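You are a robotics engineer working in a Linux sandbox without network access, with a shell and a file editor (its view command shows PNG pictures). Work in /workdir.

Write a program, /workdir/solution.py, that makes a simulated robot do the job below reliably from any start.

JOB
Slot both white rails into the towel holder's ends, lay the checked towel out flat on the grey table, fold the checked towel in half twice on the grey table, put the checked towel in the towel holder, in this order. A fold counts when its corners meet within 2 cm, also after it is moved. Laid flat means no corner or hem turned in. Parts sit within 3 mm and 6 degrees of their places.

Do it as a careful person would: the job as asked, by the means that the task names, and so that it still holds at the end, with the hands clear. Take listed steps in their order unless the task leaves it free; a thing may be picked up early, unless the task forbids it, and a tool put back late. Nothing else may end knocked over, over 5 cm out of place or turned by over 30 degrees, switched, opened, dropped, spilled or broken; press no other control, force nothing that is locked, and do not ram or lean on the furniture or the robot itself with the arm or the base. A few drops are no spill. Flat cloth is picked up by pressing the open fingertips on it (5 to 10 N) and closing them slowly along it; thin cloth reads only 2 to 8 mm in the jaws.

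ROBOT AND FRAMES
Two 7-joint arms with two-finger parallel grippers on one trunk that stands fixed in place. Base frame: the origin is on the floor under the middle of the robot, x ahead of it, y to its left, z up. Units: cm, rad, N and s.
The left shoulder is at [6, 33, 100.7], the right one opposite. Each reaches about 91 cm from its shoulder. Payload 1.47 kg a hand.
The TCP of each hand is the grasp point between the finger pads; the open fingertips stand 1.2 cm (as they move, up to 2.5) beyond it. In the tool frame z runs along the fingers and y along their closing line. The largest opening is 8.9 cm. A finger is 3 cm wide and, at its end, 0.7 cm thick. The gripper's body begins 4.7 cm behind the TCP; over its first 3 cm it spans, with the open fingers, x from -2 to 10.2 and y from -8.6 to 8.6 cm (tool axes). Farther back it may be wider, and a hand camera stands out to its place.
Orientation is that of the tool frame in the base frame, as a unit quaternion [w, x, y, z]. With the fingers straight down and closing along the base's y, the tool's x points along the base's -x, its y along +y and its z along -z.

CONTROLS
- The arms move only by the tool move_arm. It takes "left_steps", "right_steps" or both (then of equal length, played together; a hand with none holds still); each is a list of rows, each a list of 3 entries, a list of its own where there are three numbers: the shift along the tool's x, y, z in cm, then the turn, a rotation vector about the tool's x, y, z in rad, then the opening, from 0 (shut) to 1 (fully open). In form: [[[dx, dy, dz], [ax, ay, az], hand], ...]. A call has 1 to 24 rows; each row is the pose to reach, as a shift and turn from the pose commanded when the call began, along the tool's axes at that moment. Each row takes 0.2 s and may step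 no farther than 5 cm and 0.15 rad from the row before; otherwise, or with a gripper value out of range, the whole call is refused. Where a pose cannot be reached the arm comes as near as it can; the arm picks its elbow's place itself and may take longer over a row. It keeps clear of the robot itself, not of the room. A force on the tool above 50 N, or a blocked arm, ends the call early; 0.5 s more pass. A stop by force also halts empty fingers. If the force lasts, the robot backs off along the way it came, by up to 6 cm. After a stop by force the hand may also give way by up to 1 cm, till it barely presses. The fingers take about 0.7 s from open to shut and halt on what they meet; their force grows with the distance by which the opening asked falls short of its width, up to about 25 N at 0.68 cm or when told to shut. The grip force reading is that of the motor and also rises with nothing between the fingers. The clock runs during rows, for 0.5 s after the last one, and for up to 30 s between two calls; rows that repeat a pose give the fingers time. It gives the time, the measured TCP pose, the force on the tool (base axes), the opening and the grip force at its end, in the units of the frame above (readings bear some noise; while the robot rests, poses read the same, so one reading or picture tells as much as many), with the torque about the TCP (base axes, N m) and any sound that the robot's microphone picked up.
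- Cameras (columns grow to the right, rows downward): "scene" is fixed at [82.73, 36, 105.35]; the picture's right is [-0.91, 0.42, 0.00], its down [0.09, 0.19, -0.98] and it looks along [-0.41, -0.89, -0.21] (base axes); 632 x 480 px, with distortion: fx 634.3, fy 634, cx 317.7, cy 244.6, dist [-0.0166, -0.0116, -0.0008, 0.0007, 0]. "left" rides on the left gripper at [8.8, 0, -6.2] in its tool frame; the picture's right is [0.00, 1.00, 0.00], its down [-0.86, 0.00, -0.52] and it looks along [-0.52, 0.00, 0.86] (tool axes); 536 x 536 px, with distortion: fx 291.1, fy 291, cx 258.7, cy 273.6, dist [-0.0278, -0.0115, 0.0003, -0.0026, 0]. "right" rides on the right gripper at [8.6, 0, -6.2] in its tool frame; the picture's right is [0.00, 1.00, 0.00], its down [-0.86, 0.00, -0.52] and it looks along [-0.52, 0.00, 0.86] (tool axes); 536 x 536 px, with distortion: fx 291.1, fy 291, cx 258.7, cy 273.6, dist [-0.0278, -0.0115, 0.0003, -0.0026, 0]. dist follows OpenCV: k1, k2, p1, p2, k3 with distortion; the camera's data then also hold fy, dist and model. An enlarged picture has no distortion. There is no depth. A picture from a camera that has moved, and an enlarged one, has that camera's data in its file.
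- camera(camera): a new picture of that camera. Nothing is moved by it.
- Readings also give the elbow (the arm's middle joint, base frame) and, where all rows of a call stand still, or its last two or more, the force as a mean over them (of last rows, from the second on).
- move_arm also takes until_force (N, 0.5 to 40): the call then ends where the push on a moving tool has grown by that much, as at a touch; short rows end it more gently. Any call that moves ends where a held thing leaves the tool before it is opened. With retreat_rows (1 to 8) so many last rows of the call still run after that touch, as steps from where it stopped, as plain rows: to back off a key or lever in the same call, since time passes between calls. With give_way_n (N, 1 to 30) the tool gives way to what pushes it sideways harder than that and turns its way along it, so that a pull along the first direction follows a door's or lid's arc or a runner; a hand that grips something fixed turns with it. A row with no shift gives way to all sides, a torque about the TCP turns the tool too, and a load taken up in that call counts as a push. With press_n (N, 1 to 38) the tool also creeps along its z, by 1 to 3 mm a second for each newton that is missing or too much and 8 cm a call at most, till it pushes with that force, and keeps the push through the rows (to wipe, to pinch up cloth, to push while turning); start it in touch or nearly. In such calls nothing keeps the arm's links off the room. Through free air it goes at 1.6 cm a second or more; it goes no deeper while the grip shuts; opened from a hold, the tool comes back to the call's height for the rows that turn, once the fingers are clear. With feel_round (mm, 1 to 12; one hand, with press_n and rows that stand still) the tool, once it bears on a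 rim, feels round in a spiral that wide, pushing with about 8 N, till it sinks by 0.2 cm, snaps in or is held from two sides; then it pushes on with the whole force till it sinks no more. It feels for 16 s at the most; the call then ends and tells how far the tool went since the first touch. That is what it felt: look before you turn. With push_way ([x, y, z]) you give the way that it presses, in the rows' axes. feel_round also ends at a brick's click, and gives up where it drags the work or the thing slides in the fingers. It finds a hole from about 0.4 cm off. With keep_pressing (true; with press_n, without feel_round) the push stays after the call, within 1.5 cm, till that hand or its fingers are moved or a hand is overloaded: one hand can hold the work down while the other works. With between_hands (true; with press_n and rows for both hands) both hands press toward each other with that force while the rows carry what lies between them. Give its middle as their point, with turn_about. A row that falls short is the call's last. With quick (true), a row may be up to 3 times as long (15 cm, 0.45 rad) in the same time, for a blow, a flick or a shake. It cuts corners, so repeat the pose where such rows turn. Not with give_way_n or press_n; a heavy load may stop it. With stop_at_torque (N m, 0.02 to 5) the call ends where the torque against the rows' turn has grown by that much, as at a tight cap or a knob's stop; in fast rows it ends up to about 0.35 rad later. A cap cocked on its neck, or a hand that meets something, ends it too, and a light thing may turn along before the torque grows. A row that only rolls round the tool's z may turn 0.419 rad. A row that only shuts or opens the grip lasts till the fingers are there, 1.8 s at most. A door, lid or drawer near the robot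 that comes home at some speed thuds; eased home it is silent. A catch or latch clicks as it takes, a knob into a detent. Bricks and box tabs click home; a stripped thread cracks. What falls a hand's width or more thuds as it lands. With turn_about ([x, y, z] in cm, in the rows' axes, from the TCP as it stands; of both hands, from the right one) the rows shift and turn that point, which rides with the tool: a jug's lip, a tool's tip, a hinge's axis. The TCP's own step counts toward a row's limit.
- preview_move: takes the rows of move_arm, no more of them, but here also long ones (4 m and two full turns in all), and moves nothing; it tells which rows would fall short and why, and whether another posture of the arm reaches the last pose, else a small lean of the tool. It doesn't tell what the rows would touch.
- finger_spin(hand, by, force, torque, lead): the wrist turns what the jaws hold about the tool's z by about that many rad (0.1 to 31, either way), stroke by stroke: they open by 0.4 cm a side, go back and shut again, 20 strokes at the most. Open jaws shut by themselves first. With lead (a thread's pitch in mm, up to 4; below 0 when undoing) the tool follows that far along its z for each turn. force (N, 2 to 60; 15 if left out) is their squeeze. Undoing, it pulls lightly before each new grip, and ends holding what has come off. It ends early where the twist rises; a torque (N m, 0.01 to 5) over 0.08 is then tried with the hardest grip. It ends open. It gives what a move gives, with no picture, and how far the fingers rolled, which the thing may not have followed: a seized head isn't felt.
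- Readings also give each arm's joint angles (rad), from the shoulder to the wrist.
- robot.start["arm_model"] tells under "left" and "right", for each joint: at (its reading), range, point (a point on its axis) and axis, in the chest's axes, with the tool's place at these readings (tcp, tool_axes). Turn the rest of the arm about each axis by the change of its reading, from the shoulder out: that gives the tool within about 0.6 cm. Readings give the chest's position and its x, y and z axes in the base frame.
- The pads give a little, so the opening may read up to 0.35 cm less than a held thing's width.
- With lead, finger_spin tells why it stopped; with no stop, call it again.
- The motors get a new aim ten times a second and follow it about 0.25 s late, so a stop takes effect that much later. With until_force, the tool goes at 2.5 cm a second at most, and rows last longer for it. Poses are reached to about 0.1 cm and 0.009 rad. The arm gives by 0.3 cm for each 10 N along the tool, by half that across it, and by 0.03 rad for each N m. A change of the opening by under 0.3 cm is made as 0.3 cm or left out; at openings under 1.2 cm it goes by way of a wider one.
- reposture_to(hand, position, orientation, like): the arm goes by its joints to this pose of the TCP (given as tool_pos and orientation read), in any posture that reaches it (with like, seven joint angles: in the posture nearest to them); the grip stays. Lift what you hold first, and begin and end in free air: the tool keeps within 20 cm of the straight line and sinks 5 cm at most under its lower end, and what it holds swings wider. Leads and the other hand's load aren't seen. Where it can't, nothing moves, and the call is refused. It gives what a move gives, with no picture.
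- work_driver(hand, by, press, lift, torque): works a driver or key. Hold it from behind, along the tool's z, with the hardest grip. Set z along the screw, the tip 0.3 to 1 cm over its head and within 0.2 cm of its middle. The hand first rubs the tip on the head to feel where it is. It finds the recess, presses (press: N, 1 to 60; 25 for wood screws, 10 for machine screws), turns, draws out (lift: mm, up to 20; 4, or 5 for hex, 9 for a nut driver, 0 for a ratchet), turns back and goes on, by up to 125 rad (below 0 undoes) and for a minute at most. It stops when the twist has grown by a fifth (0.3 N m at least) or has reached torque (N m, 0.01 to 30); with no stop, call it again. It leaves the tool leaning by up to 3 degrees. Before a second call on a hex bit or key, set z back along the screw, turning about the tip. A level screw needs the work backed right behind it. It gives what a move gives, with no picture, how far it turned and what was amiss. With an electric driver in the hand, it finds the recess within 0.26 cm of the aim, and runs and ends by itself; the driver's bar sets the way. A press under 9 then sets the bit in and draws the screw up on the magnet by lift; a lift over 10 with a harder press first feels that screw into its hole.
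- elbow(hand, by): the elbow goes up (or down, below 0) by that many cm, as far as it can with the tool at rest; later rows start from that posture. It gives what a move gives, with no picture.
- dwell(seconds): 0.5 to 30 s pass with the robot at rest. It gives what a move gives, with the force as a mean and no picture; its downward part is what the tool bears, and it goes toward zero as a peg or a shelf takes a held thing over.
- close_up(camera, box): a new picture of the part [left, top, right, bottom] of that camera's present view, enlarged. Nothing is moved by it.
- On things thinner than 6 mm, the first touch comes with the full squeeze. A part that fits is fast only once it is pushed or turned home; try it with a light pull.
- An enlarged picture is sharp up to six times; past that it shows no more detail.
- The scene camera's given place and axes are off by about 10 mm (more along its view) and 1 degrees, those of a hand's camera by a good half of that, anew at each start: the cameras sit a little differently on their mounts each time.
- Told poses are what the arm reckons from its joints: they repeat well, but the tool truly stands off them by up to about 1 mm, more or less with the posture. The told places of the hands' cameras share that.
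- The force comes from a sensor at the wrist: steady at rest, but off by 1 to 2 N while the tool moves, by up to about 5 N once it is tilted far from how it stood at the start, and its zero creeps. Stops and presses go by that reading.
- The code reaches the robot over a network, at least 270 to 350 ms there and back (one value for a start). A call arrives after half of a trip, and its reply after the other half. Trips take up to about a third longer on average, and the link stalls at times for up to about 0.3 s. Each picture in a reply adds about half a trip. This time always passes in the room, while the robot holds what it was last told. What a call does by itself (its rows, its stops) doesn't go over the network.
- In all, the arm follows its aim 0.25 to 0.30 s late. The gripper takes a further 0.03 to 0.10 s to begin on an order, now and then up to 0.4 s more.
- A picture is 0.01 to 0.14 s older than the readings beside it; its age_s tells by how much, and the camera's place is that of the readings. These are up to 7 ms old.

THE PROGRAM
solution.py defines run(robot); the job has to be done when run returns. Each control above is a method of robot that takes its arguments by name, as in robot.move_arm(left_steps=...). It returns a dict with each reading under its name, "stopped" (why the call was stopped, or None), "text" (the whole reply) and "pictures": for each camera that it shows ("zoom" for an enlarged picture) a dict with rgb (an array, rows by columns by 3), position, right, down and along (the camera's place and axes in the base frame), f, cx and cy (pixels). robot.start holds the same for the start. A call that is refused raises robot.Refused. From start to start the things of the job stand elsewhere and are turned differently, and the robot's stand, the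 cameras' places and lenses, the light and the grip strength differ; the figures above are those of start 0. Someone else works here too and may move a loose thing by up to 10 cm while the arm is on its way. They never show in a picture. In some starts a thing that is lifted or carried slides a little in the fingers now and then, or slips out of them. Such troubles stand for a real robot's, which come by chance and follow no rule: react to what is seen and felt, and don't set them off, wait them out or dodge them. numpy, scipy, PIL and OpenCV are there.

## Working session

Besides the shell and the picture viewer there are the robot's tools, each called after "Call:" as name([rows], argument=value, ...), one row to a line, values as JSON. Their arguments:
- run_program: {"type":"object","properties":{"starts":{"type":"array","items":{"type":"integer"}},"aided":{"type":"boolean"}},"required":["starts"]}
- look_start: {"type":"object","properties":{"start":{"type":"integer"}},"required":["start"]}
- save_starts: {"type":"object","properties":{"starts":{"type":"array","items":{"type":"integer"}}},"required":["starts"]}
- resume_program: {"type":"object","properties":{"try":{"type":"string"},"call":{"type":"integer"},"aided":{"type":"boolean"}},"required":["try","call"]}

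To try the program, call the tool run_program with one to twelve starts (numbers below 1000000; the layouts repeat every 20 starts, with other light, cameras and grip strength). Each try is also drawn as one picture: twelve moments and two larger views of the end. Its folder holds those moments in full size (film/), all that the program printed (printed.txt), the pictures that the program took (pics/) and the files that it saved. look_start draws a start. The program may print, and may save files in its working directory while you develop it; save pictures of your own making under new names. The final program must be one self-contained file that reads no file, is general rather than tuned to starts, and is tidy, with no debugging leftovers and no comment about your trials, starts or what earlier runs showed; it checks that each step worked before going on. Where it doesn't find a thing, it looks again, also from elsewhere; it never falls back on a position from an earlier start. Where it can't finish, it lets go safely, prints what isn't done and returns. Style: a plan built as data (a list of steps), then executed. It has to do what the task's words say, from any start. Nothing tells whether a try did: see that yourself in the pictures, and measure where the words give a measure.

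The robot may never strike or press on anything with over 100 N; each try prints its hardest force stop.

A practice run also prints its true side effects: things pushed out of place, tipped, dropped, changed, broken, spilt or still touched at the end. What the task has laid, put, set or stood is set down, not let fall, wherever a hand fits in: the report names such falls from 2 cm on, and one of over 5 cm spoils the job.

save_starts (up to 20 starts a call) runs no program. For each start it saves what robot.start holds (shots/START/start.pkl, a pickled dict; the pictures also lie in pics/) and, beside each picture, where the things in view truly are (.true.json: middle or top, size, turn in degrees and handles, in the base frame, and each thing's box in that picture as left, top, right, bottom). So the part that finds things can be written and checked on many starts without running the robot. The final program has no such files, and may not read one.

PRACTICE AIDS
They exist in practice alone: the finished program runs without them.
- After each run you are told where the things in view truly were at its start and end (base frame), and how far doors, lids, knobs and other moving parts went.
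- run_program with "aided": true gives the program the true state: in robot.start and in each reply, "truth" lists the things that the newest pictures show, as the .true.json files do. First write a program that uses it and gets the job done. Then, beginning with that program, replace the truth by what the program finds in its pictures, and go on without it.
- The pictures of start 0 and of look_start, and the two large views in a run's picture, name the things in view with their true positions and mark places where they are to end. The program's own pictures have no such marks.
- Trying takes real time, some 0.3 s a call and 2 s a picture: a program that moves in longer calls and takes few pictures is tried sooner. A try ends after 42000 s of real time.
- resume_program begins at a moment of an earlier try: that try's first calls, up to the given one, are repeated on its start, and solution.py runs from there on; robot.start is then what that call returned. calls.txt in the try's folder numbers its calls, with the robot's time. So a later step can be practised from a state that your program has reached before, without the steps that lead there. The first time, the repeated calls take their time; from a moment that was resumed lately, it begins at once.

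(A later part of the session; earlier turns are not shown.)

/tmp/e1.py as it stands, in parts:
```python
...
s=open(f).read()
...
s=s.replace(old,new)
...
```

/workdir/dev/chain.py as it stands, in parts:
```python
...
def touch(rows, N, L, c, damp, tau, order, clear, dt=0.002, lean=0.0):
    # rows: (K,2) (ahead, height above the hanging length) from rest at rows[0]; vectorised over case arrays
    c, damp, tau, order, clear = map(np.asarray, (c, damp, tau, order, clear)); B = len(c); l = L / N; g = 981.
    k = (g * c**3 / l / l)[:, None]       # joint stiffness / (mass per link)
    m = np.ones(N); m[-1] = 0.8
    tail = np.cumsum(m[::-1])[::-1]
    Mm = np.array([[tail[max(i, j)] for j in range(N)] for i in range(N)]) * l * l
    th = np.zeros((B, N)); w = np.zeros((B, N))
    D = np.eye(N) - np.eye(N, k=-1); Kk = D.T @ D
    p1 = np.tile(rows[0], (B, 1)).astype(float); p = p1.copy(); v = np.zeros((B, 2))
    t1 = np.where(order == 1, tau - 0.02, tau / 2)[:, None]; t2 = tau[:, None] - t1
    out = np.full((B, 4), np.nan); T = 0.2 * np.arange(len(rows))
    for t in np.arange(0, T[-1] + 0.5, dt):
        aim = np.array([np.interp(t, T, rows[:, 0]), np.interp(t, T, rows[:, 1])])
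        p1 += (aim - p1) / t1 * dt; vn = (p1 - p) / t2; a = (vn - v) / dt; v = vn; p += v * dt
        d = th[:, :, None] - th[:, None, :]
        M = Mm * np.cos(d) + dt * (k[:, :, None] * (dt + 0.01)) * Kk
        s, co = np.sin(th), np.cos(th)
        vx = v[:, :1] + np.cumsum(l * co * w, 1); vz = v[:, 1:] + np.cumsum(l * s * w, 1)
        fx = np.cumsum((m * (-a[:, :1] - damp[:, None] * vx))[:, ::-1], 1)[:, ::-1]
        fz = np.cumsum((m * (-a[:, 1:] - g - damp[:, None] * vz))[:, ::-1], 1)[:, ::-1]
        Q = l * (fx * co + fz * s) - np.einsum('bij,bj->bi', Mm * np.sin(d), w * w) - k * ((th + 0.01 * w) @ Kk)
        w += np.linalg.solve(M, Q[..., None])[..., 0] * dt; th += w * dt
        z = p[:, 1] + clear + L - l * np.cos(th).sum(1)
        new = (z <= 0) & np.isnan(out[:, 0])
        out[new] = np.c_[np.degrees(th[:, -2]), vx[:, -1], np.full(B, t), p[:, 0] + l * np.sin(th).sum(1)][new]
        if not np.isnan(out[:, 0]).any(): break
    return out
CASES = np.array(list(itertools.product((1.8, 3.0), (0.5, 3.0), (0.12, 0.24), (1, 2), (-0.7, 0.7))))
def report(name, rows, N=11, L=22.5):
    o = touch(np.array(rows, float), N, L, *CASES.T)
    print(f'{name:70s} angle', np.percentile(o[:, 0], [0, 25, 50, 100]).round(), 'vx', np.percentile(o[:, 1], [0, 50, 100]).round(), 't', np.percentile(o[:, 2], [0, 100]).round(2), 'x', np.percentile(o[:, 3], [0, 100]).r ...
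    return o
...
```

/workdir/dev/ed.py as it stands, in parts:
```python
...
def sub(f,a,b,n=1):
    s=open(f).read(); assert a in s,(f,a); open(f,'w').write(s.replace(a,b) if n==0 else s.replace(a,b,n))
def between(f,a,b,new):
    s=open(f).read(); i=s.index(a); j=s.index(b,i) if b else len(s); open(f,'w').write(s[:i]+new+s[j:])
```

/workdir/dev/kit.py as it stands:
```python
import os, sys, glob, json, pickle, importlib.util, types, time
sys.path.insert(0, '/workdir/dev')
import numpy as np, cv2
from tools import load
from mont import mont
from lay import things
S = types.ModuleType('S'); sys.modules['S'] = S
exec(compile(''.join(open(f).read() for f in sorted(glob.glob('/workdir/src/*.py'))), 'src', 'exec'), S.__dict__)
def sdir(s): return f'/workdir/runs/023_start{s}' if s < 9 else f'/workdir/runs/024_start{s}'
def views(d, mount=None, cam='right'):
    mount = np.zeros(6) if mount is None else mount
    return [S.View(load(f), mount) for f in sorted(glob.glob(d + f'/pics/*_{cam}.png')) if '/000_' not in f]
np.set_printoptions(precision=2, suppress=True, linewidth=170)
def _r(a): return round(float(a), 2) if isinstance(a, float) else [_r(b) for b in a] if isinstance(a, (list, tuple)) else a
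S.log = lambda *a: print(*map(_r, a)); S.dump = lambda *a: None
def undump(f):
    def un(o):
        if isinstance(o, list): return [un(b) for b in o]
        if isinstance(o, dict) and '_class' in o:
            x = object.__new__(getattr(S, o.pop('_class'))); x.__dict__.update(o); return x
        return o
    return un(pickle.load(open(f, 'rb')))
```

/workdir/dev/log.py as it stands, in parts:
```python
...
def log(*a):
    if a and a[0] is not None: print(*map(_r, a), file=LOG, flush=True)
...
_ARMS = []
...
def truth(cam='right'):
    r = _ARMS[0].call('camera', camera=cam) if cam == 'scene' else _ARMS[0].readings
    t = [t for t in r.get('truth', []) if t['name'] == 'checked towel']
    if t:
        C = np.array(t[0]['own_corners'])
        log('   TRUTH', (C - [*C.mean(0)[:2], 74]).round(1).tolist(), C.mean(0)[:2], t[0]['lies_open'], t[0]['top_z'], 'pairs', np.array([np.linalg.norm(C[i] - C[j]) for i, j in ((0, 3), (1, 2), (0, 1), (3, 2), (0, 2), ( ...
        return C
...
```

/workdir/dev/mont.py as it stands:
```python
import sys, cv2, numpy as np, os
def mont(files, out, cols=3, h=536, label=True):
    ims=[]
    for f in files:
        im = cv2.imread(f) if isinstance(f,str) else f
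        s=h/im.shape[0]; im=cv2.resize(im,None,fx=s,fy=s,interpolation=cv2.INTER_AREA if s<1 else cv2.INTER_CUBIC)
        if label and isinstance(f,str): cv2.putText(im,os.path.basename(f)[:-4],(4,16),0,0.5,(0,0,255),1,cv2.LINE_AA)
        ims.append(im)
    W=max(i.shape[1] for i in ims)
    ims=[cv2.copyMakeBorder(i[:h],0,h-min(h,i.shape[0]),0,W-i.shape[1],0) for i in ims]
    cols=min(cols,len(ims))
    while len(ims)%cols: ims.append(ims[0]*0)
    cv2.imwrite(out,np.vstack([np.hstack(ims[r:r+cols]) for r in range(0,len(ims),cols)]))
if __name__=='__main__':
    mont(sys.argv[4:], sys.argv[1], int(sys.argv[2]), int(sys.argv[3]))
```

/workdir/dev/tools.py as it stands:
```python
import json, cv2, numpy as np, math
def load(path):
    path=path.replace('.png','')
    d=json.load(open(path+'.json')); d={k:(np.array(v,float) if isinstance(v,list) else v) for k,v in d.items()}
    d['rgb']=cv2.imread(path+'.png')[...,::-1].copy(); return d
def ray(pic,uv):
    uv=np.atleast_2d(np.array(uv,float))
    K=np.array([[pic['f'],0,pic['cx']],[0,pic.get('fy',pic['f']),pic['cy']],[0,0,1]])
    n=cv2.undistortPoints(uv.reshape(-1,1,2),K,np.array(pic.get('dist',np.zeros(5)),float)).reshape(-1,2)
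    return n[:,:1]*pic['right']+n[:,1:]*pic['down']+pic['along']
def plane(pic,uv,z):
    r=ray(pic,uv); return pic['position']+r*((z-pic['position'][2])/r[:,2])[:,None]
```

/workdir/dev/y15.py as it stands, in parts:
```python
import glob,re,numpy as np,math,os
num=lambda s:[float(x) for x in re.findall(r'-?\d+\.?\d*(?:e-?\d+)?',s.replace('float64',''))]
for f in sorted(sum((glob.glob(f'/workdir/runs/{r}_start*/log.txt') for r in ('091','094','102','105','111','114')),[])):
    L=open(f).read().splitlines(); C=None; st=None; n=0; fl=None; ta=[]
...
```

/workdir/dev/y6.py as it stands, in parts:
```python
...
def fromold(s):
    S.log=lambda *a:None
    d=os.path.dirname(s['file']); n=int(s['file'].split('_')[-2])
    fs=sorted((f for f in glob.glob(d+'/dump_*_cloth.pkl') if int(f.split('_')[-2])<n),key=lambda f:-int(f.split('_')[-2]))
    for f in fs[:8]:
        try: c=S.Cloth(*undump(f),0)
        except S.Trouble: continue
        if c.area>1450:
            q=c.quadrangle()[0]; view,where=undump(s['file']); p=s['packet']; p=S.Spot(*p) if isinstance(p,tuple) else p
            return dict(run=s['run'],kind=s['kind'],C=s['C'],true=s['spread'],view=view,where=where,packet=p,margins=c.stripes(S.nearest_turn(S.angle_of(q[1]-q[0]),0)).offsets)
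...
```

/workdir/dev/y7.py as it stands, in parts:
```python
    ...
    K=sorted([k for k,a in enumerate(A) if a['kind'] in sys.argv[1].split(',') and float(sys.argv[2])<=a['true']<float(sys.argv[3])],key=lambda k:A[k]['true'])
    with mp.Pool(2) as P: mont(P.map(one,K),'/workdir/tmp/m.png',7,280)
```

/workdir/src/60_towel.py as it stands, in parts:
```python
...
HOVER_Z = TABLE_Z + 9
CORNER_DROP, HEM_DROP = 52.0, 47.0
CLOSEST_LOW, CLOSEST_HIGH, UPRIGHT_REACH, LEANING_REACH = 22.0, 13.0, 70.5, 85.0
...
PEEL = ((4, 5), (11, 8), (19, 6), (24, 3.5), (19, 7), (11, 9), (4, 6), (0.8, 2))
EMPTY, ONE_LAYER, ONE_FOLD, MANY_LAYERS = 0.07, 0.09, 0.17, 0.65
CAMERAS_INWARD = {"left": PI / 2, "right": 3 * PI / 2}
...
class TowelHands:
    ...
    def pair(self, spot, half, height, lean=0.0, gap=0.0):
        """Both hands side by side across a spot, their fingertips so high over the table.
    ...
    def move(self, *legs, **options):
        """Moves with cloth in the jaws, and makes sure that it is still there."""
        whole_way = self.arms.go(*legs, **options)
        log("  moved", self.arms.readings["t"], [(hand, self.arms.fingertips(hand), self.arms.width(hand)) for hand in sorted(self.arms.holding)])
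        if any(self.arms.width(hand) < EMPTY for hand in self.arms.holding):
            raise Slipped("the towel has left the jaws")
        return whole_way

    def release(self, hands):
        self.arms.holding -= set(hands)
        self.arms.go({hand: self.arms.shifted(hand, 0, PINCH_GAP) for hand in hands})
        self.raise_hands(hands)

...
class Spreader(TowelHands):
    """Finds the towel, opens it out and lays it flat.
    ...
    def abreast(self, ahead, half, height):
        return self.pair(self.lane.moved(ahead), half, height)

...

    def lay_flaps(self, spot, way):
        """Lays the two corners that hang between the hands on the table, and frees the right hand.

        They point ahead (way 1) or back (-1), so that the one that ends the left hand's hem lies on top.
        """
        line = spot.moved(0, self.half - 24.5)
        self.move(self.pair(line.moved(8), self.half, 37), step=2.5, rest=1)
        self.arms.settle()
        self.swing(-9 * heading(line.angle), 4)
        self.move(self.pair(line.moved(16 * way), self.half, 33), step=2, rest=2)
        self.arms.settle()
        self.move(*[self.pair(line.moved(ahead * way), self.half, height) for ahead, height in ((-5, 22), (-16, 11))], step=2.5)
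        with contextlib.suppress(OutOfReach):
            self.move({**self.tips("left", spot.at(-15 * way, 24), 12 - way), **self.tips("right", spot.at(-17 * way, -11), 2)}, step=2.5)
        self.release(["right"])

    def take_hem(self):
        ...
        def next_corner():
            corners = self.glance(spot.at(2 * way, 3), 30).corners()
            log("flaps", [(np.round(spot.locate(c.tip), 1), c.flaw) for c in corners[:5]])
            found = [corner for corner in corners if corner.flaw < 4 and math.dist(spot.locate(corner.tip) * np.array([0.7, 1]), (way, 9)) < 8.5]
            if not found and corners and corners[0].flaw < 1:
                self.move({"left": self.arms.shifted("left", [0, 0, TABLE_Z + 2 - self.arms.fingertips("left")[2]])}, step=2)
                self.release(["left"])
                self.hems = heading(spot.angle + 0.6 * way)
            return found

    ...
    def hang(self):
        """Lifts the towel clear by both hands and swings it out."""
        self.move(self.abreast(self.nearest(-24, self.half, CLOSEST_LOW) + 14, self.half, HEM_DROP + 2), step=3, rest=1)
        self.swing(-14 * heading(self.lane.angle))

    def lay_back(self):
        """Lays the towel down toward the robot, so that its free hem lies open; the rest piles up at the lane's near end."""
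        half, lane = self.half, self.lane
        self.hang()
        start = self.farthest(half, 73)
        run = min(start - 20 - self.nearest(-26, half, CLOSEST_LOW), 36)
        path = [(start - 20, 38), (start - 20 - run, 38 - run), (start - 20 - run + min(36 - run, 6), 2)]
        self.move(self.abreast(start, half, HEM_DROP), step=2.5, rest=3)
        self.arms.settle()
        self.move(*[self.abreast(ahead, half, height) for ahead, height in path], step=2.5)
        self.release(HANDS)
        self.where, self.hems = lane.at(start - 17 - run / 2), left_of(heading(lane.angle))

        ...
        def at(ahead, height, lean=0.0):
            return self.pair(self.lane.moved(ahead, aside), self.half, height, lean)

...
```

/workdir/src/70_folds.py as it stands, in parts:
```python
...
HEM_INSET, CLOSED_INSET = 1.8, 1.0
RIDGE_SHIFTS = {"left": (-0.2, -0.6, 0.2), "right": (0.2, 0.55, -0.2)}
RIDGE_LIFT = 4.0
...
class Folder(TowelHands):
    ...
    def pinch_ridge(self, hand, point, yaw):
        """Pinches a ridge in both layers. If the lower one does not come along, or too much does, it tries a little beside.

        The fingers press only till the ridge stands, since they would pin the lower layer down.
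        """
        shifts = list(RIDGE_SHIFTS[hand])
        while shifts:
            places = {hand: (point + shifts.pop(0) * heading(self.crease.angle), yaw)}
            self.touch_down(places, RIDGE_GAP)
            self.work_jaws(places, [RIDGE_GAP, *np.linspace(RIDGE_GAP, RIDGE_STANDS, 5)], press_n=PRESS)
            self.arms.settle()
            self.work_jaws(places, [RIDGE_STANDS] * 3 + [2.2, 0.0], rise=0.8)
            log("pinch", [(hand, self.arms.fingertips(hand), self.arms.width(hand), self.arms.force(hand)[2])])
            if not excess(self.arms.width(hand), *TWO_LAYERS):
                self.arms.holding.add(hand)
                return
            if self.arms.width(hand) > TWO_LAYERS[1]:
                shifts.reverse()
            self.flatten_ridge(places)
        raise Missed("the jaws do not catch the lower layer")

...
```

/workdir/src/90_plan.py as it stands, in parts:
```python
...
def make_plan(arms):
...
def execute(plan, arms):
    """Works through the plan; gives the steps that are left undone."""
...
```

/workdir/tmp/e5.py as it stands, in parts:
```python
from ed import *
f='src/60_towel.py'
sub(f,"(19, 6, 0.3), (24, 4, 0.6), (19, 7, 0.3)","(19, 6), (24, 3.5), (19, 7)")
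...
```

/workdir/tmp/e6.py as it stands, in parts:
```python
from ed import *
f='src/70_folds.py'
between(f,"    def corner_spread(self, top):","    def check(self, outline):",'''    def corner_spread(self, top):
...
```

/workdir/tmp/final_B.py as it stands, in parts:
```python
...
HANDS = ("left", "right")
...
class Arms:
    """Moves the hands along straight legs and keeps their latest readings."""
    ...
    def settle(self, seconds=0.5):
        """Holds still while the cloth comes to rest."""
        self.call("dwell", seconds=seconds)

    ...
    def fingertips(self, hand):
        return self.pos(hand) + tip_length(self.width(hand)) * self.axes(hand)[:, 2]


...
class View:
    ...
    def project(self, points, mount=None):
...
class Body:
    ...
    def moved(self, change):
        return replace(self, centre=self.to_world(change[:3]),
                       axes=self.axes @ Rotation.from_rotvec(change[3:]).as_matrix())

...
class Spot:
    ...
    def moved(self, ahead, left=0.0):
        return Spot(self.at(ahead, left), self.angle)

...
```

```bash
cd /workdir/dev; cat > y16.py <<'EOF'
from kit import *
import re
num=lambda s:[float(x) for x in re.findall(r'-?\d+\.?\d*(?:e-?\d+)?',s.replace('float64',''))]
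tiles=[]
for run in sys.argv[1:]:
    d='/workdir/runs/'+run; L=open(d+'/log.txt').read().splitlines(); D=sorted(glob.glob(d+'/dump_*_cloth.pkl')); n=-1; row=[]; seen=set()
    for l in L:
        if 'TRUTH' in l: v=num(l); C=np.array(v[:12]).reshape(4,3)+[*v[12:14],74]
        if l.startswith(('cloth','tail','flaps')): n+=1
        k=l.split()[0]
        if k in ('flaps','flat?') and (k not in seen or k=='flat?' and len(row)<3):
            seen.add(k); view=undump(D[n])[0]; u,v=view.project(C[1][None])[0]; w=60 if k=='flaps' else 32
            img=view.rgb if hasattr(view,'rgb') else view.image
            t=cv2.warpAffine(np.asarray(img,np.uint8),np.array([[100/w,0,100-u*100/w],[0,100/w,100-v*100/w]]),(200,200),flags=cv2.INTER_CUBIC)
            cv2.circle(t,(100,100),2,(255,0,0),-1); cv2.putText(t,run[-3:]+' z%.1f'%(C[1,2]-74),(2,14),0,.5,(255,0,0),1); row.append(t)
    tiles.append(np.hstack(row+[np.zeros((200,200,3),np.uint8)]*(3-len(row))))
cv2.imwrite('/workdir/tmp/m.png',np.vstack([np.hstack(tiles[i:i+2]) for i in range(0,len(tiles),2)])[...,::-1])
EOF
python3 y16.py 114_start393 114_start394 114_start399 114_start390 111_start362 111_start363 111_start365 111_start368 102_start329 102_start330 102_start331 102_start332 && echo ok
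```

```text
ok
```

View /workdir/tmp/m.png

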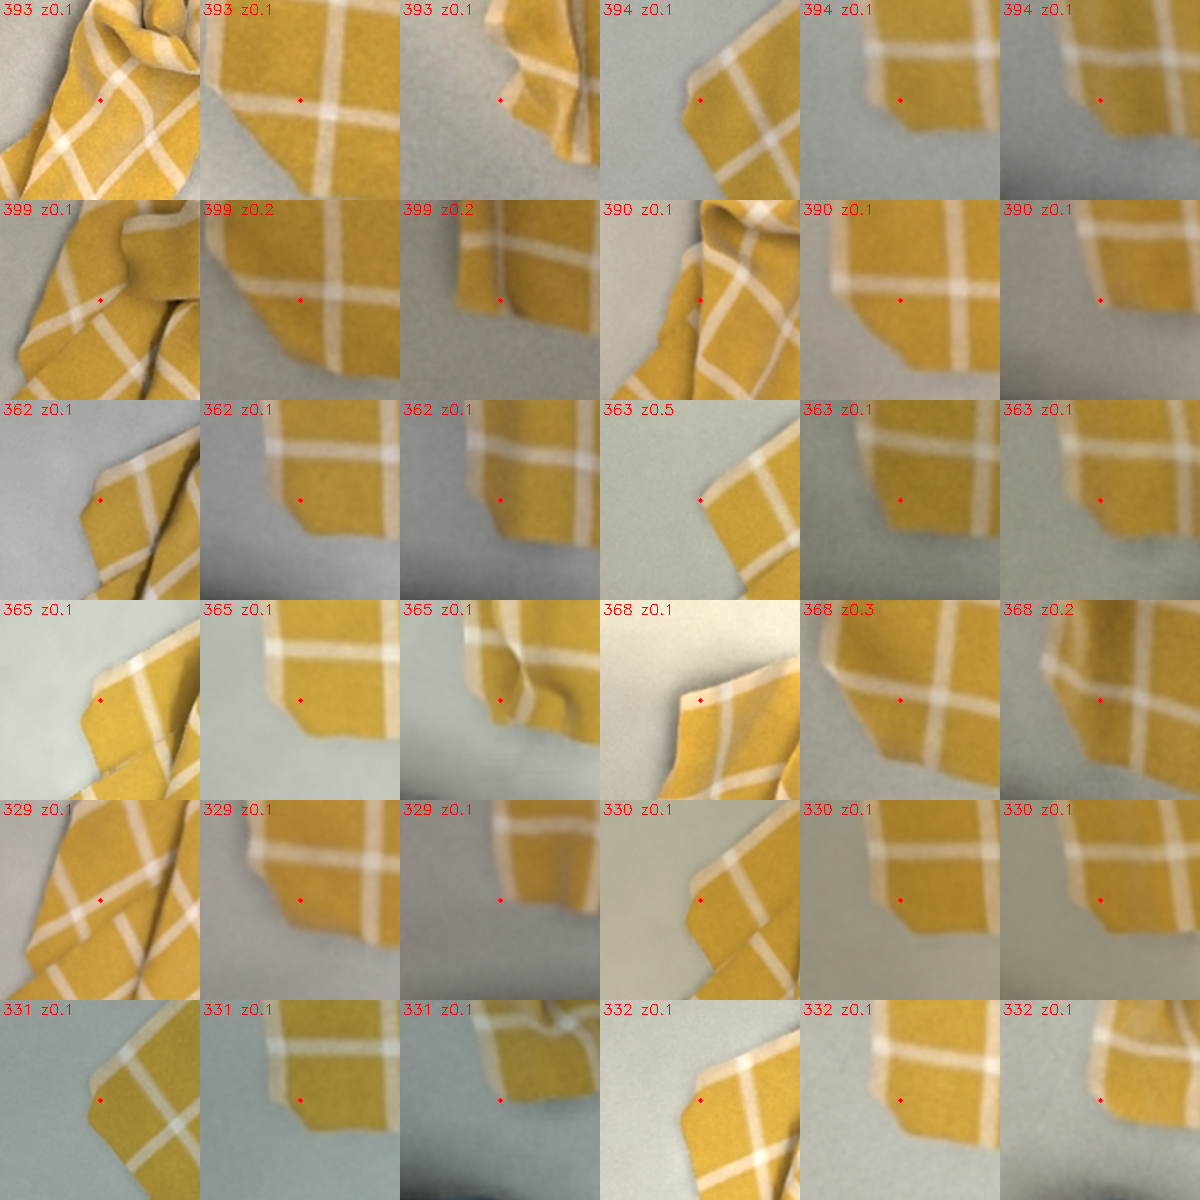

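```bash
cd /workdir/dev; sed -e "s/if k in ('flaps','flat?') and (k not in seen or k=='flat?' and len(row)<3)/if k in ('cloth','tail','flaps') and k not in seen and n>0/; s/w=60 if k=='flaps' else 32/w=70/; s/\*(3-len(row))/*(2-len(row))/; s/i:i+2/i:i+3/; s/len(tiles),2)/len(tiles),3)/" y16.py > y17.py; python3 y17.py 114_start393 114_start394 114_start399 114_start390 111_start362 111_start363 111_start365 111_start368 102_start329 102_start330 102_start331 102_start332 114_start402 114_start403 114_start386 114_start387 114_start388 111_start366 && echo ok
```

```text
ok
```

View /workdir/tmp/m.png

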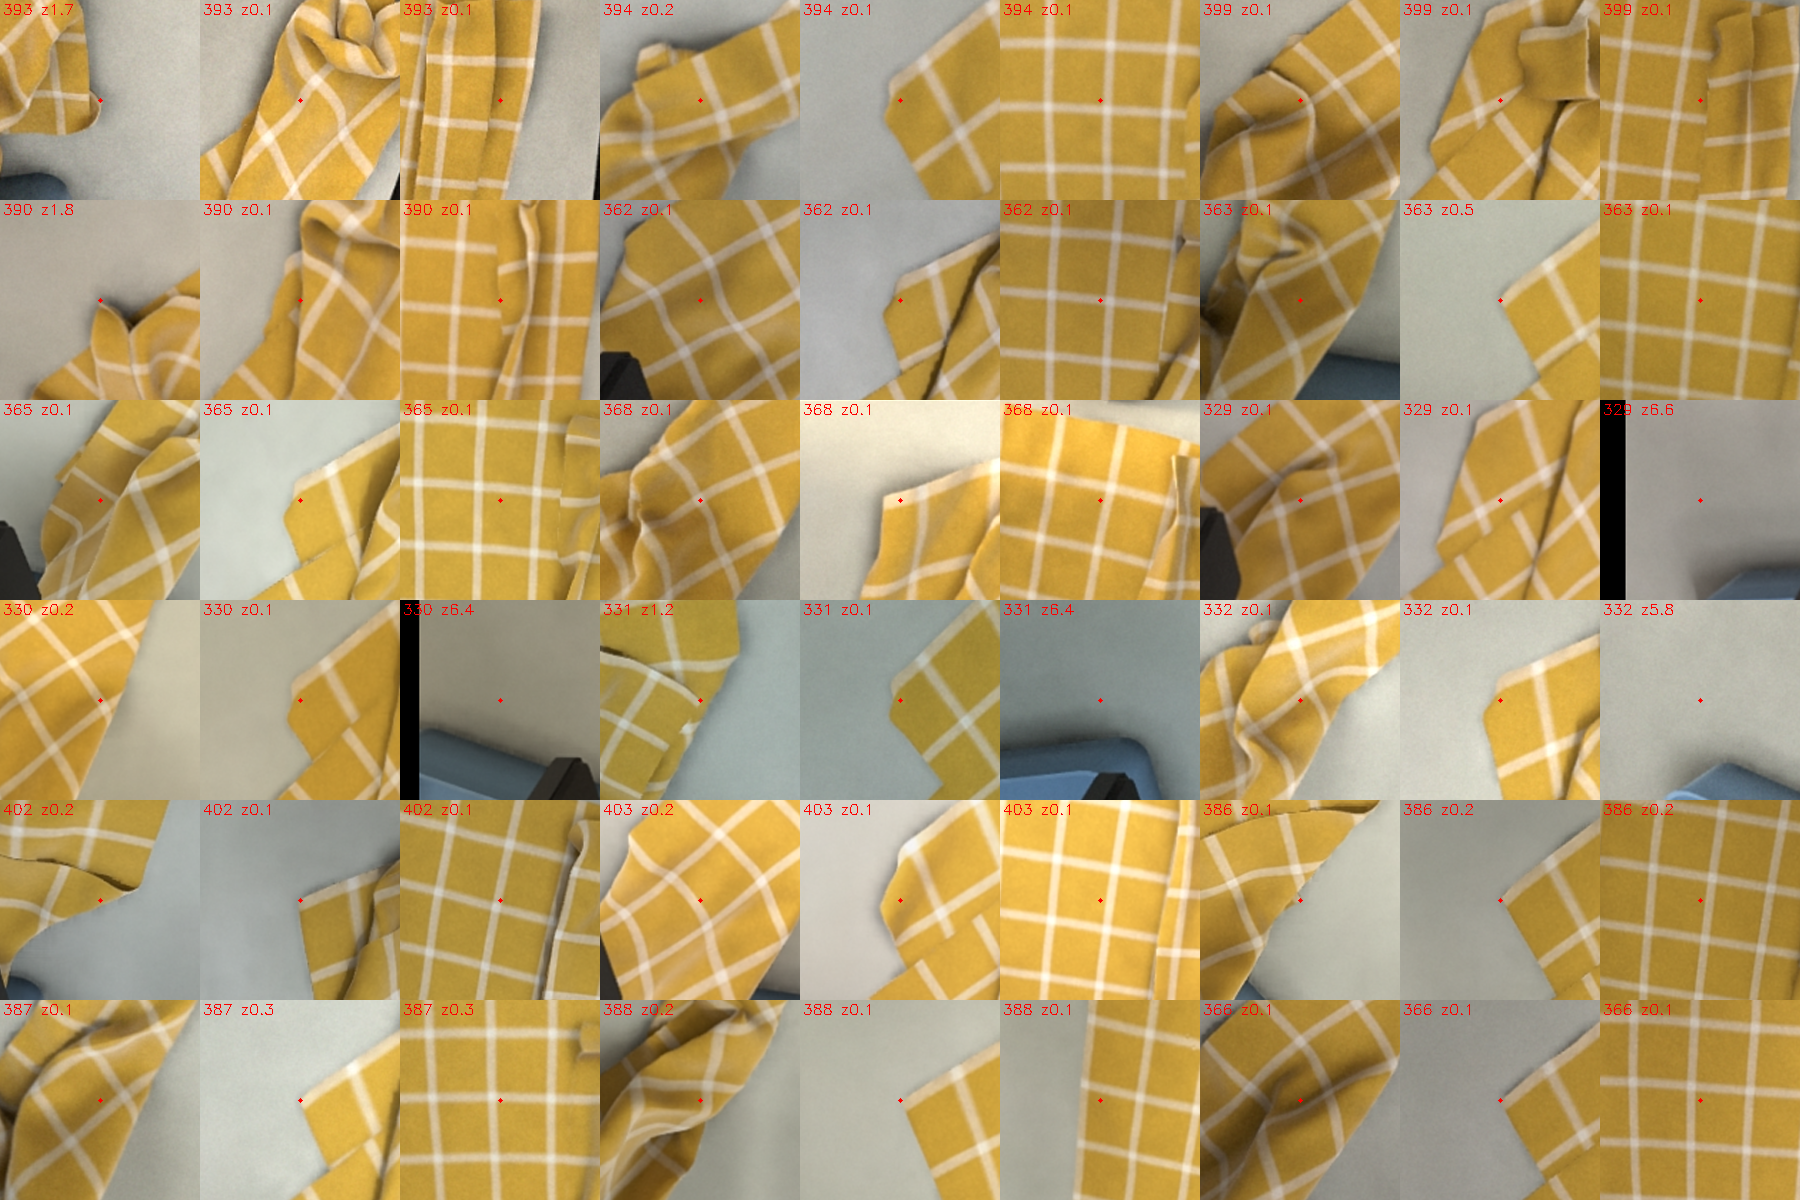

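```bash
cd /workdir/dev; grep -n "def dash" -A12 ../src/10_arms.py; grep -n "def settle" -A4 ../src/10_arms.py; grep -n "def play" -A32 ../src/10_arms.py; sed -e 's/m = np.ones(N); m\[-1\] = 0.8/m = np.linspace(1,0.08,N) if L<35 else np.ones(N)/; s/Kk = D.T @ D/Kk = D.T @ np.diag(m) @ D/; s/(-0.7, 0.7))/(-2.5, 0, 2.5))/; /^if __name__/,$d' chain.py > chain2.py; cat > c2.py <<'EOF'
from chain2 import *
import sys
def R(rows,L): report(str(rows),rows,N=int(L/2.2),L=L)
if sys.argv[1]=='a':
    R([(0,5)]+[(-2.2*k,5-1.15*k) for k in range(1,10)],28)
    for rows in ([(0,5),(-5,5),(-10,5),(-5,5),(0,5),(-9,-2),(-16,-9),(-23,-15)],
                 [(0,5),(-5,5),(-10,5),(-5,5),(0,4),(-8,-4),(-16,-11),(-23,-15)],
                 [(0,5),(-6,5),(-12,5),(-6,5),(0,4),(-9,-4),(-18,-11),(-25,-15)],
                 [(0,5),(-7,5),(-14,5),(-7,5),(0,4),(-9,-4),(-18,-11),(-25,-15)],
                 [(0,5),(-7,5),(-14,5),(-7,5),(0,4),(-9,-2),(-18,-9),(-25,-15)]): R(rows,28)
else:
    R([(0,4.5)]+[(-2.3*k,4.5-k) for k in range(1,10)],42.5)
    for rows in ([(0,5),(-4,5),(-12,5),(-16,5),(-12,5),(-4,5),(0,4),(-8,-2),(-17,-9),(-25,-16)],
                 [(0,5),(-4,5),(-12,5),(-16,5),(-8,5),(0,4),(-7,-1),(-16,-8),(-25,-16)],
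                 [(0,5),(-4,5),(-12,5),(-16,5),(-8,5),(0,4),(-4,1),(-13,-6),(-22,-14),(-28,-20)],
                 [(0,5),(-5,5),(-15,5),(-20,5),(-10,5),(0,4),(-7,-1),(-16,-8),(-25,-16)],): R(rows,42.5)
EOF
export OMP_NUM_THREADS=1; time (python3 c2.py a > ../tmp/a.txt & python3 c2.py b > ../tmp/b.txt; wait); cat ../tmp/a.txt ../tmp/b.txt | sed 's/, /,/g'
```

```text
211:    def dash(self, legs):
212-        """Moves through the legs quickly, with one row for each."""
213-        self.play([{hand: (aim.pos, orientation(aim.yaw, aim.lean), aim.gap) for hand, aim in leg.items()} for leg in legs], quick=True)
214-
215-    def can_go(self, *legs):
216-        frames = self._frames(legs, 4.5)
217-        keep = np.unique(np.linspace(0, len(frames) - 1, ROWS_PER_CALL).round().astype(int))
218-        return "every row is in reach" in self.call("preview_move", **self._rows([frames[i] for i in keep]))
219-
220-    def shifted(self, hand, shift, gap=None):
221-        """The Aim that moves a hand by a shift without turning it."""
222-        return Aim(self.pos(hand) + shift, None, gap, self.here(hand).lean)
223-
115:    def settle(self, seconds=0.5):
116-        """Holds still while the cloth comes to rest."""
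117-        self.call("dwell", seconds=seconds)
118-
119-    def pos(self, hand):
181:    def play(self, frames, **options):
182-        """Runs the frames. True if they all ran, False if a touch that was asked for ended them.
183-
184-        After a row that falls just short, the rest still run, with leave to take a longer step.
185-        """
186-        while frames:
187-            part, frames = frames[:ROWS_PER_CALL], frames[ROWS_PER_CALL:]
188-            reply = self.call("move_arm", **self._rows(part), **options)
189-            self.gap.update({hand: frame[2] for hand, frame in part[-1].items()})
190-            stopped, reached = reply["stopped"], min(range(len(part)), key=lambda k: self._away(part[k]))
191-            if stopped and "left the tool" in stopped:
192-                if any(f"{hand} hand" in stopped for hand in self.holding):
193-                    raise Slipped(stopped)
194-                frames = part[reached:] + frames
195-            elif stopped and "until_force" in options and "limit" not in stopped:
196-                return False
197-            elif stopped:
198-                raise (OutOfReach if "blocked" in stopped else Trouble)(stopped)
199-            elif "out of reach" in reply["text"]:
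200-                log("SHORT", reply["t"], reached, len(part), self._away(part[reached]), [line for line in reply["text"].splitlines() if "out of reach" in line], [reply[hand + "_joint angles"] for hand in part[0]])
201-                if self._away(part[reached]) > 1.8:
202-                    raise OutOfReach(next(line for line in reply["text"].splitlines() if "out of reach" in line))
203-                frames, options["quick"] = part[reached + 1:] + frames, "press_n" not in options
204-        return True
205-
206-    def go(self, *legs, step=4.5, rest=0, **options):
207-        """Moves through the legs, at most step a row, then rests for so many rows."""
208-        frames = self._frames(legs, step)
209-        return self.play(frames + frames[-1:] * rest, **options)
210-
211-    def dash(self, legs):
212-        """Moves through the legs quickly, with one row for each."""
213-        self.play([{hand: (aim.pos, orientation(aim.yaw, aim.lean), aim.gap) for hand, aim in leg.items()} for leg in legs], quick=True)
[(0,5),(-2.2,3.85),(-4.4,2.7),(-6.6000000000000005,1.5500000000000003),(-8.8,0.40000000000000036),(-11.0,-0.75),(-13.200000000000001,-1.8999999999999995),(-15.400000000000002,-3.049999999999999),(-17.6,-4.199999999999999),(-19.8,-5.35)] angle [-8. -4.  1.  3.] vx [-42. -14.  -2.] t [0.55 1.55] x [-16.  -4.]
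[(0,5),(-5,5),(-10,5),(-5,5),(0,5),(-9,-2),(-16,-9),(-23,-15)] angle [ -6.  42.  59. 106.] vx [-209. -100.   90.] t [0.99 1.35] x [-5.  5.]
[(0,5),(-5,5),(-10,5),(-5,5),(0,4),(-8,-4),(-16,-11),(-23,-15)] angle [-17.  17.  56. 105.] vx [-177.  -82.  112.] t [0.94 1.34] x [-6.  6.]
[(0,5),(-6,5),(-12,5),(-6,5),(0,4),(-9,-4),(-18,-11),(-25,-15)] angle [-16.  45.  60. 112.] vx [-203. -100.  135.] t [0.94 1.35] x [-6.  5.]
[(0,5),(-7,5),(-14,5),(-7,5),(0,4),(-9,-4),(-18,-11),(-25,-15)] angle [-17.  45.  61. 116.] vx [-212. -108.  158.] t [0.94 1.36] x [-7.  5.]
[(0,5),(-7,5),(-14,5),(-7,5),(0,4),(-9,-2),(-18,-9),(-25,-15)] angle [-13.  45.  58. 108.] vx [-237. -124.  150.] t [0.96 1.37] x [-7.  4.]
[(0,4.5),(-2.3,3.5),(-4.6,2.5),(-6.8999999999999995,1.5),(-9.2,0.5),(-11.5,-0.5),(-13.799999999999999,-1.5),(-16.099999999999998,-2.5),(-18.4,-3.5),(-20.7,-4.5)] angle [-3.  1.  2.  6.] vx [-28. -14.  -7.] t [0.53 1.64] x [-15.  -2.]
[(0,5),(-4,5),(-12,5),(-16,5),(-12,5),(-4,5),(0,4),(-8,-2),(-17,-9),(-25,-16)] angle [-9. 25. 43. 66.] vx [-159.  -60.   77.] t [1.35 1.81] x [-5. 11.]
[(0,5),(-4,5),(-12,5),(-16,5),(-8,5),(0,4),(-7,-1),(-16,-8),(-25,-16)] angle [-21. -16.  12.  48.] vx [-129.   28.  162.] t [1.19 1.67] x [-11.   9.]
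[(0,5),(-4,5),(-12,5),(-16,5),(-8,5),(0,4),(-4,1),(-13,-6),(-22,-14),(-28,-20)] angle [-17.  -6.  30.  46.] vx [-126.   -5.  172.] t [1.22 1.72] x [-8.  9.]
[(0,5),(-5,5),(-15,5),(-20,5),(-10,5),(0,4),(-7,-1),(-16,-8),(-25,-16)] angle [-25. -20.  12.  46.] vx [-143.   32.  205.] t [1.2  1.71] x [-13.   9.]
real	0m2.900s
user	0m4.365s
sys	0m0.024s
```

```bash
cd /workdir/dev; cat > c3.py <<'EOF'
from chain2 import *
import sys,time
L=float(sys.argv[1]); N=int(L/2.2); rng=np.random.default_rng(0)
rows=np.array([(0,6),(-6,6),(-12,6),(-6,6),(0,6),(-8,1),(-17,-8),(-24,-15)] if L<35 else [(0,6),(-4,6),(-12,6),(-16,6),(-12,6),(-4,6),(0,6),(-8,1),(-17,-8),(-25,-16)],float)
def score(r):
    if np.linalg.norm(np.diff(r,axis=0),axis=1).max()>13.5 or r[:,0].max()>0 or r[:,1].max()>7 or r[:,0].min()<-26 or r[:-3,0].min()<(-13 if L<35 else -20): return -99
    a=np.sort(np.nan_to_num(touch(r,N,L,*CASES.T,dt=.004)[:,0],nan=-99)); return a[:5].mean()-max(a[-3:].mean()-100,0)
best=score(rows); t=time.time(); report(str(rows.astype(int).tolist()),rows,N,L)
while time.time()-t<45:
    r=rows.copy(); k=rng.integers(1,len(r),2); r[k,0]+=rng.integers(-2,3,2); k=rng.integers(len(r)-4,len(r),2); r[k,1]+=rng.integers(-2,3,2)
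    s=score(r)
    if s>best: best,rows=s,r
report(str(rows.astype(int).tolist()),rows,N,L)
EOF
export OMP_NUM_THREADS=1; (python3 c3.py 28 > ../tmp/a.txt & python3 c3.py 42.5 > ../tmp/b.txt; wait); cat ../tmp/a.txt ../tmp/b.txt | sed 's/, /,/g'; grep -A22 "STEP take it by a hem" ../runs/114_start386/log.txt | sed -E 's/array//g; s/  +/ /g' | cut -c1-150; grep -A6 "STEP lay it down by" ../runs/114_start{386,393,388}/log.txt | sed -E 's/array//g; s/  +/ /g' | cut -c25-150
```

```text
[[0,6],[-6,6],[-12,6],[-6,6],[0,6],[-8,1],[-17,-8],[-24,-15]] angle [29. 45. 54. 97.] vx [-236. -122.  -43.] t [1.25 1.39] x [-5.  4.]
[[0,6],[-7,6],[-12,6],[-6,6],[0,4],[-8,0],[-18,-9],[-21,-21]] angle [ 36.  51.  62. 103.] vx [-199. -104.  -30.] t [1.23 1.37] x [-5.  5.]
[[0,6],[-4,6],[-12,6],[-16,6],[-12,6],[-4,6],[0,6],[-8,1],[-17,-8],[-25,-16]] angle [ 9. 31. 41. 65.] vx [-169.  -74.   44.] t [1.54 1.83] x [1. 9.]
[[0,6],[-4,6],[-17,6],[-20,6],[-12,6],[-5,6],[0,4],[-13,1],[-22,-9],[-24,-21]] angle [ 39.  51.  62. 102.] vx [-175.  -97.   -8.] t [1.64 1.84] x [-3.  6.]
STEP take it by a hem 188.7
 moved 192.0 [['left', ([ 41.78, 5.91, 106. ]), 0.23], ['right', ([ 40.25, -16.59, 105.72]), 0.21]]
 moved 199.7 [['left', ([ 42.84, 20.53, 105.99]), 0.23], ['right', ([ 39.24, -31.27, 106.07]), 0.21]]
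taut 51.92 [ 0. -2.2 -0.1] [0.5 2. 0. ]
 moved 201.8 [['left', ([ 52.77, 20.17, 111.05]), 0.23], ['right', ([ 49.35, -30.55, 110.9 ]), 0.21]]
 moved 212.0 [['left', ([ 60.82, 19.74, 106.98]), 0.23], ['right', ([ 57.3 , -31.06, 106.99]), 0.21]]
 moved 218.4 [['left', ([28.93, 21.89, 85. ]), 0.23], ['right', ([ 25.49, -28.79, 84.96]), 0.21]]
 moved 220.6 [['left', ([29.77, 19.48, 85.02]), 0.23], ['right', ([ 25.25, -15.27, 76.11]), 0.21]]
 TRUTH [[-12.4, -18.1, 2.7], [8.2, -9.0, 0.2], [-5.2, 23.2, 9.8], [9.4, 3.9, 0.1]] [34.25 -1.9 ] 0.39 86.5 pairs [31. 36.2 22.7 26.1 42.5 12.9]
flaps [[([-0.1, 7.3]), 0.31], [([-0.1, -5.8]), 0.38], [([-20.2, -17.7]), 3.01]]
grip right [39.82 4.04] 3.74 3.14
pinch [['right', ([39.89, 4.24, 74.1 ]), 0.16, 6.8, ([0. , 0.01])]]
 TRUTH [[-12.5, -17.5, 2.7], [8.5, -9.2, 0.2], [-5.5, 23.0, 9.8], [9.7, 3.8, 0.1]] [34.55 -1.68] 0.39 86.5 pairs [30.9 36.4 22.7 26.3 41.7 13.1]
flaps [[([ 0.3, -5.8]), 0.42], [([0.8, 7.2]), 0.55], [([-22.1, -16.1]), 1.73]]
grip right [39.76 0.96] 2.09 1.92
pinch [['right', ([39.82, 1.09, 74.09]), 0.37, 6.9, ([0., 0.])]]
 moved 271.1 [['left', ([ 41.87, 5.84, 105.98]), 0.23], ['right', ([ 40.18, -16.68, 105.65]), 0.23]]
 moved 273.8 [['left', ([ 42.04, 9.35, 105.95]), 0.23], ['right', ([ 39.94, -20. , 105.74]), 0.23]]
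taut 29.43 [-0.1 -2. -0.1] [0.6 2.3 0.3]
STEP lay it down by that hem 273.8
 moved 276.0 [['left', ([ 38.99, 9.05, 122.98]), 0.23], ['right', ([ 37.01, -19.5 , 122.95]), 0.23]]
 moved 286.5 [['left', ([ 73.92, 6.64, 122.12]), 0.23], ['right', ([ 71.94, -21.9 , 121.73]), 0.23]]
 moved 295.6 [['left', ([31.06, 9.63, 76.06]), 0.23], ['right', ([ 29.02, -18.82, 76. ]), 0.23]]
.txt:STEP lay it down by that hem 273.8
.txt- moved 276.0 [['left', ([ 38.99, 9.05, 122.98]), 0.23], ['right', ([ 37.01, -19.5 , 122.95]), 0.23]]
.txt- moved 286.5 [['left', ([ 73.92, 6.64, 122.12]), 0.23], ['right', ([ 71.94, -21.9 , 121.73]), 0.23]]
.txt- moved 295.6 [['left', ([31.06, 9.63, 76.06]), 0.23], ['right', ([ 29.02, -18.82, 76. ]), 0.23]]
.txt-STEP lay the towel flat 298.6
.txt-cloth [42.94 -7.51] 1175.59 [0.3, 0.4, 0.4, 0.5]
.txt- TRUTH [[11.9, -19.3, 0.1], [16.8, 13.7, 0.2], [-11.7, 19.0, 0.2], [-17.0, -13.3, 0.5]] [45.6 -7.07] 0.75 76.9 pairs [29.

.txt:STEP lay it down by that hem 243.8
.txt- moved 246.0 [['left', ([ 43.94, -9.1 , 123.53]), 0.23], ['right', ([ 41.89, -36.49, 123.26]), 0.2]]
.txt- moved 255.3 [['left', ([ 63.93, -10.45, 122.1 ]), 0.23], ['right', ([ 61.94, -37.84, 121.52]), 0.2]]
.txt- moved 263.7 [['left', ([35.98, -8.55, 76.07]), 0.23], ['right', ([ 34.04, -35.9 , 76.03]), 0.2]]
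.txt-STEP lay the towel flat 266.8
.txt-cloth [ 39.2 -24.41] 766.67 [0.4, 1.2, 1.2, 1.9]
.txt- TRUTH [[6.0, -17.5, 0.4], [5.7, 11.4, 0.1], [-3.2, 19.4, 0.1], [-8.5, -13.2, 0.6]] [ 42.3 -25.25] 0.49 76.8 pairs [15.1 

.txt:STEP lay it down by that hem 286.0
.txt- moved 288.6 [['left', ([ 54.57, 19.44, 123.32]), 0.28], ['right', ([ 49.98, -2.19, 123.41]), 0.15]]
.txt- moved 298.5 [['left', ([ 76. , 14.85, 122.09]), 0.28], ['right', ([ 71.43, -6.84, 122.01]), 0.15]]
.txt- moved 307.5 [['left', ([44.74, 21.52, 76.01]), 0.28], ['right', ([40.07, -0.13, 76.01]), 0.15]]
.txt-STEP lay the towel flat 310.8
.txt-cloth [47.81 9.62] 1005.73 [0.4, 0.5, 0.8, 1.7]
.txt- TRUTH [[6.3, -18.6, 0.4], [12.6, 14.4, 0.1], [-6.7, 14.8, 0.2], [-12.1, -10.7, 0.2]] [53.02 8.18] 0.65 77.3 pairs [20. 1
```

```bash
cd /workdir; cp -r src tmp/src_pre_fling; cat > tmp/e.py <<'EOF'
from ed import *
f='src/60_towel.py'
sub(f,"EMPTY, ONE_LAYER,","""FLAP_FLING = ((0, 32), (6, 32), (12, 32), (6, 32), (0, 31), (8, 26.5), (18, 17.5), (22, 11))
HEM_FLING = ((0, 48), (4, 48), (15, 48), (19, 48), (12, 48), (5, 48), (0, 46.5), (12, 43.5), (21, 33.5), (25, 24))
EMPTY, ONE_LAYER,""")
between(f,"        self.move(self.pair(line.moved(16 * way)","        with contextlib.suppress(OutOfReach):\n            self.move({**self.tips","        self.fling(line.moved(6 * way), way, FLAP_FLING)\n")
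sub(f,"    def lay_flaps(self, spot, way):",'''    def fling(self, start, way, stages):
        """Swings the hanging towel and lands it while its end trails, so that no corner turns under.

        A stage is a way back from the start and a height.
        """
        ready, *stroke = [self.pair(start.moved(-back * way), self.half, height) for back, height in stages]
        self.move(ready, step=2.5, rest=3)
        self.arms.settle()
        self.arms.dash(stroke)
        log("flung", self.arms.readings["t"])

    def lay_flaps(self, spot, way):''')
sub(f,"(way, 9)) < 8.5]","(2 * way, 9)) < 8.5]")
between(f,"        path = [(start - 20, 38)","        self.release(HANDS)\n        self.where, self.hems","""        self.fling(lane.moved(start), 1, HEM_FLING)
        self.move(self.abreast(start - 20 - run, half, min(38 - run, 24)), self.abreast(start - 20 - run + min(36 - run, 6), half, 2), step=2.5)
""")
sub(f,"lane.at(start - 17 - run / 2)","lane.at(start - 14 - run / 2)")
sub(f,"self.half, HEM_DROP + 2)","self.half, HEM_DROP)")
sub(f,"CORNER_DROP, HEM_DROP = 52.0, 47.0","CORNER_DROP, HEM_DROP = 52.0, 49.0")
f='src/70_folds.py'
sub(f,'"left": (-0.2, -0.6, 0.2)','"left": (-0.3,)')
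sub(f,"or too much does, it tries a little beside.","or too much does, the right hand tries a little beside.")
EOF
PYTHONPATH=dev python3 tmp/e.py
cat > dev/h34.py <<'EOF'
_begin = begin
def begin(step):
    t = _ARMS[0].readings['t']
    if t > 130 and 'a corner' in step.name or t > 260 and 'flat' not in step.name: raise SystemError('time')
    _begin(step)
_is_flat = Spreader.is_flat
def is_flat(self, slack):
    _is_flat(self, slack)
    raise SystemError('done')
Spreader.is_flat = is_flat
_dash = Arms.dash
def dash(self, legs):
    log('DASH', self.readings['t'], [self.fingertips(h) for h in HANDS]); truth('scene'); log('at', self.readings['t'])
    _dash(self, legs)
Arms.dash = dash
def run(robot):
    arms = Arms(robot)
    plan = [s for s in make_plan(arms) if 'rail' not in s.name]
    try:
        print([s.name for s in execute(plan, arms)])
    except SystemError as e: print(e)
EOF
bash dev/build.sh dev/h34.py; cd dev; (python3 mock.py 059_start213 059_start208 059_start206 | cut -c1-200 > ../tmp/a.txt 2>&1 & python3 mock.py -m 059_start213 059_start207 057_start192 2>&1| cut -c1-200; wait; cat ../tmp/a.txt)
```

```text
059_start213 lane [ 45.   -23.31] -4 edge 19.0
   lies at [0. 0.]  near corners [68, 33, 16, 62]  L1 [ 46.   -22.31] 0   fold2 25 ['left twist 2.5']
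  L2 [ 58.   -24.31] 4
   route 81 0.65 [ 35.46 -25.13] cost 0.0 room 4.0
059_start207 lane [61.   -7.14] -4 edge 34.0
   lies at [-0.  0.]  near corners [83, 40, 33, 77]  L1 [55.   -6.14] 24  L2 [56.   -3.14] -8
   route 127 -0.35 [ 45.6  -14.71] cost 3.1 room 0.5
057_start192 lane [57.    3.47] 0 edge 29.0
   lies at [0. 0.]  near corners [75, 31, 34, 77]  L1 [50.    3.47] 28  L2 [59.    2.47] -4
   route 11 0.85 [73.73 -6.95] cost 0.2 room 3.905124837953327
059_start213 lane [ 45.   -23.31] -4 edge 19.0
   lies at [0. 0.]  near corners [68, 33, 16, 62]  L1 [ 46.   -22.31] 0   fold2 25 ['left twist 2.5']
  L2 [ 58.   -24.31] 4
   route 81 0.65 [ 35.46 -25.13] cost 0.0 room 4.0
059_start208 lane [63.    6.48] -12 edge 34.0
   lies at [0. 0.]  near corners [85, 38, 42, 78]  L1 [53.   12.48] 20  L2 [59.    7.48] -12
   route 143 -0.85 [44.4   5.65] cost 6.8 room 2.0
059_start206 lane [47.   -5.52] -4 edge 19.0
   lies at [0. 0.]  near corners [69, 28, 21, 64]  L1 [60.   -2.52] 24  L2 [57.   -8.52] 0
   route 71 0.65 [42.13 -8.91] cost 0.0 room 4.031128874149275
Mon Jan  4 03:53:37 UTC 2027
```

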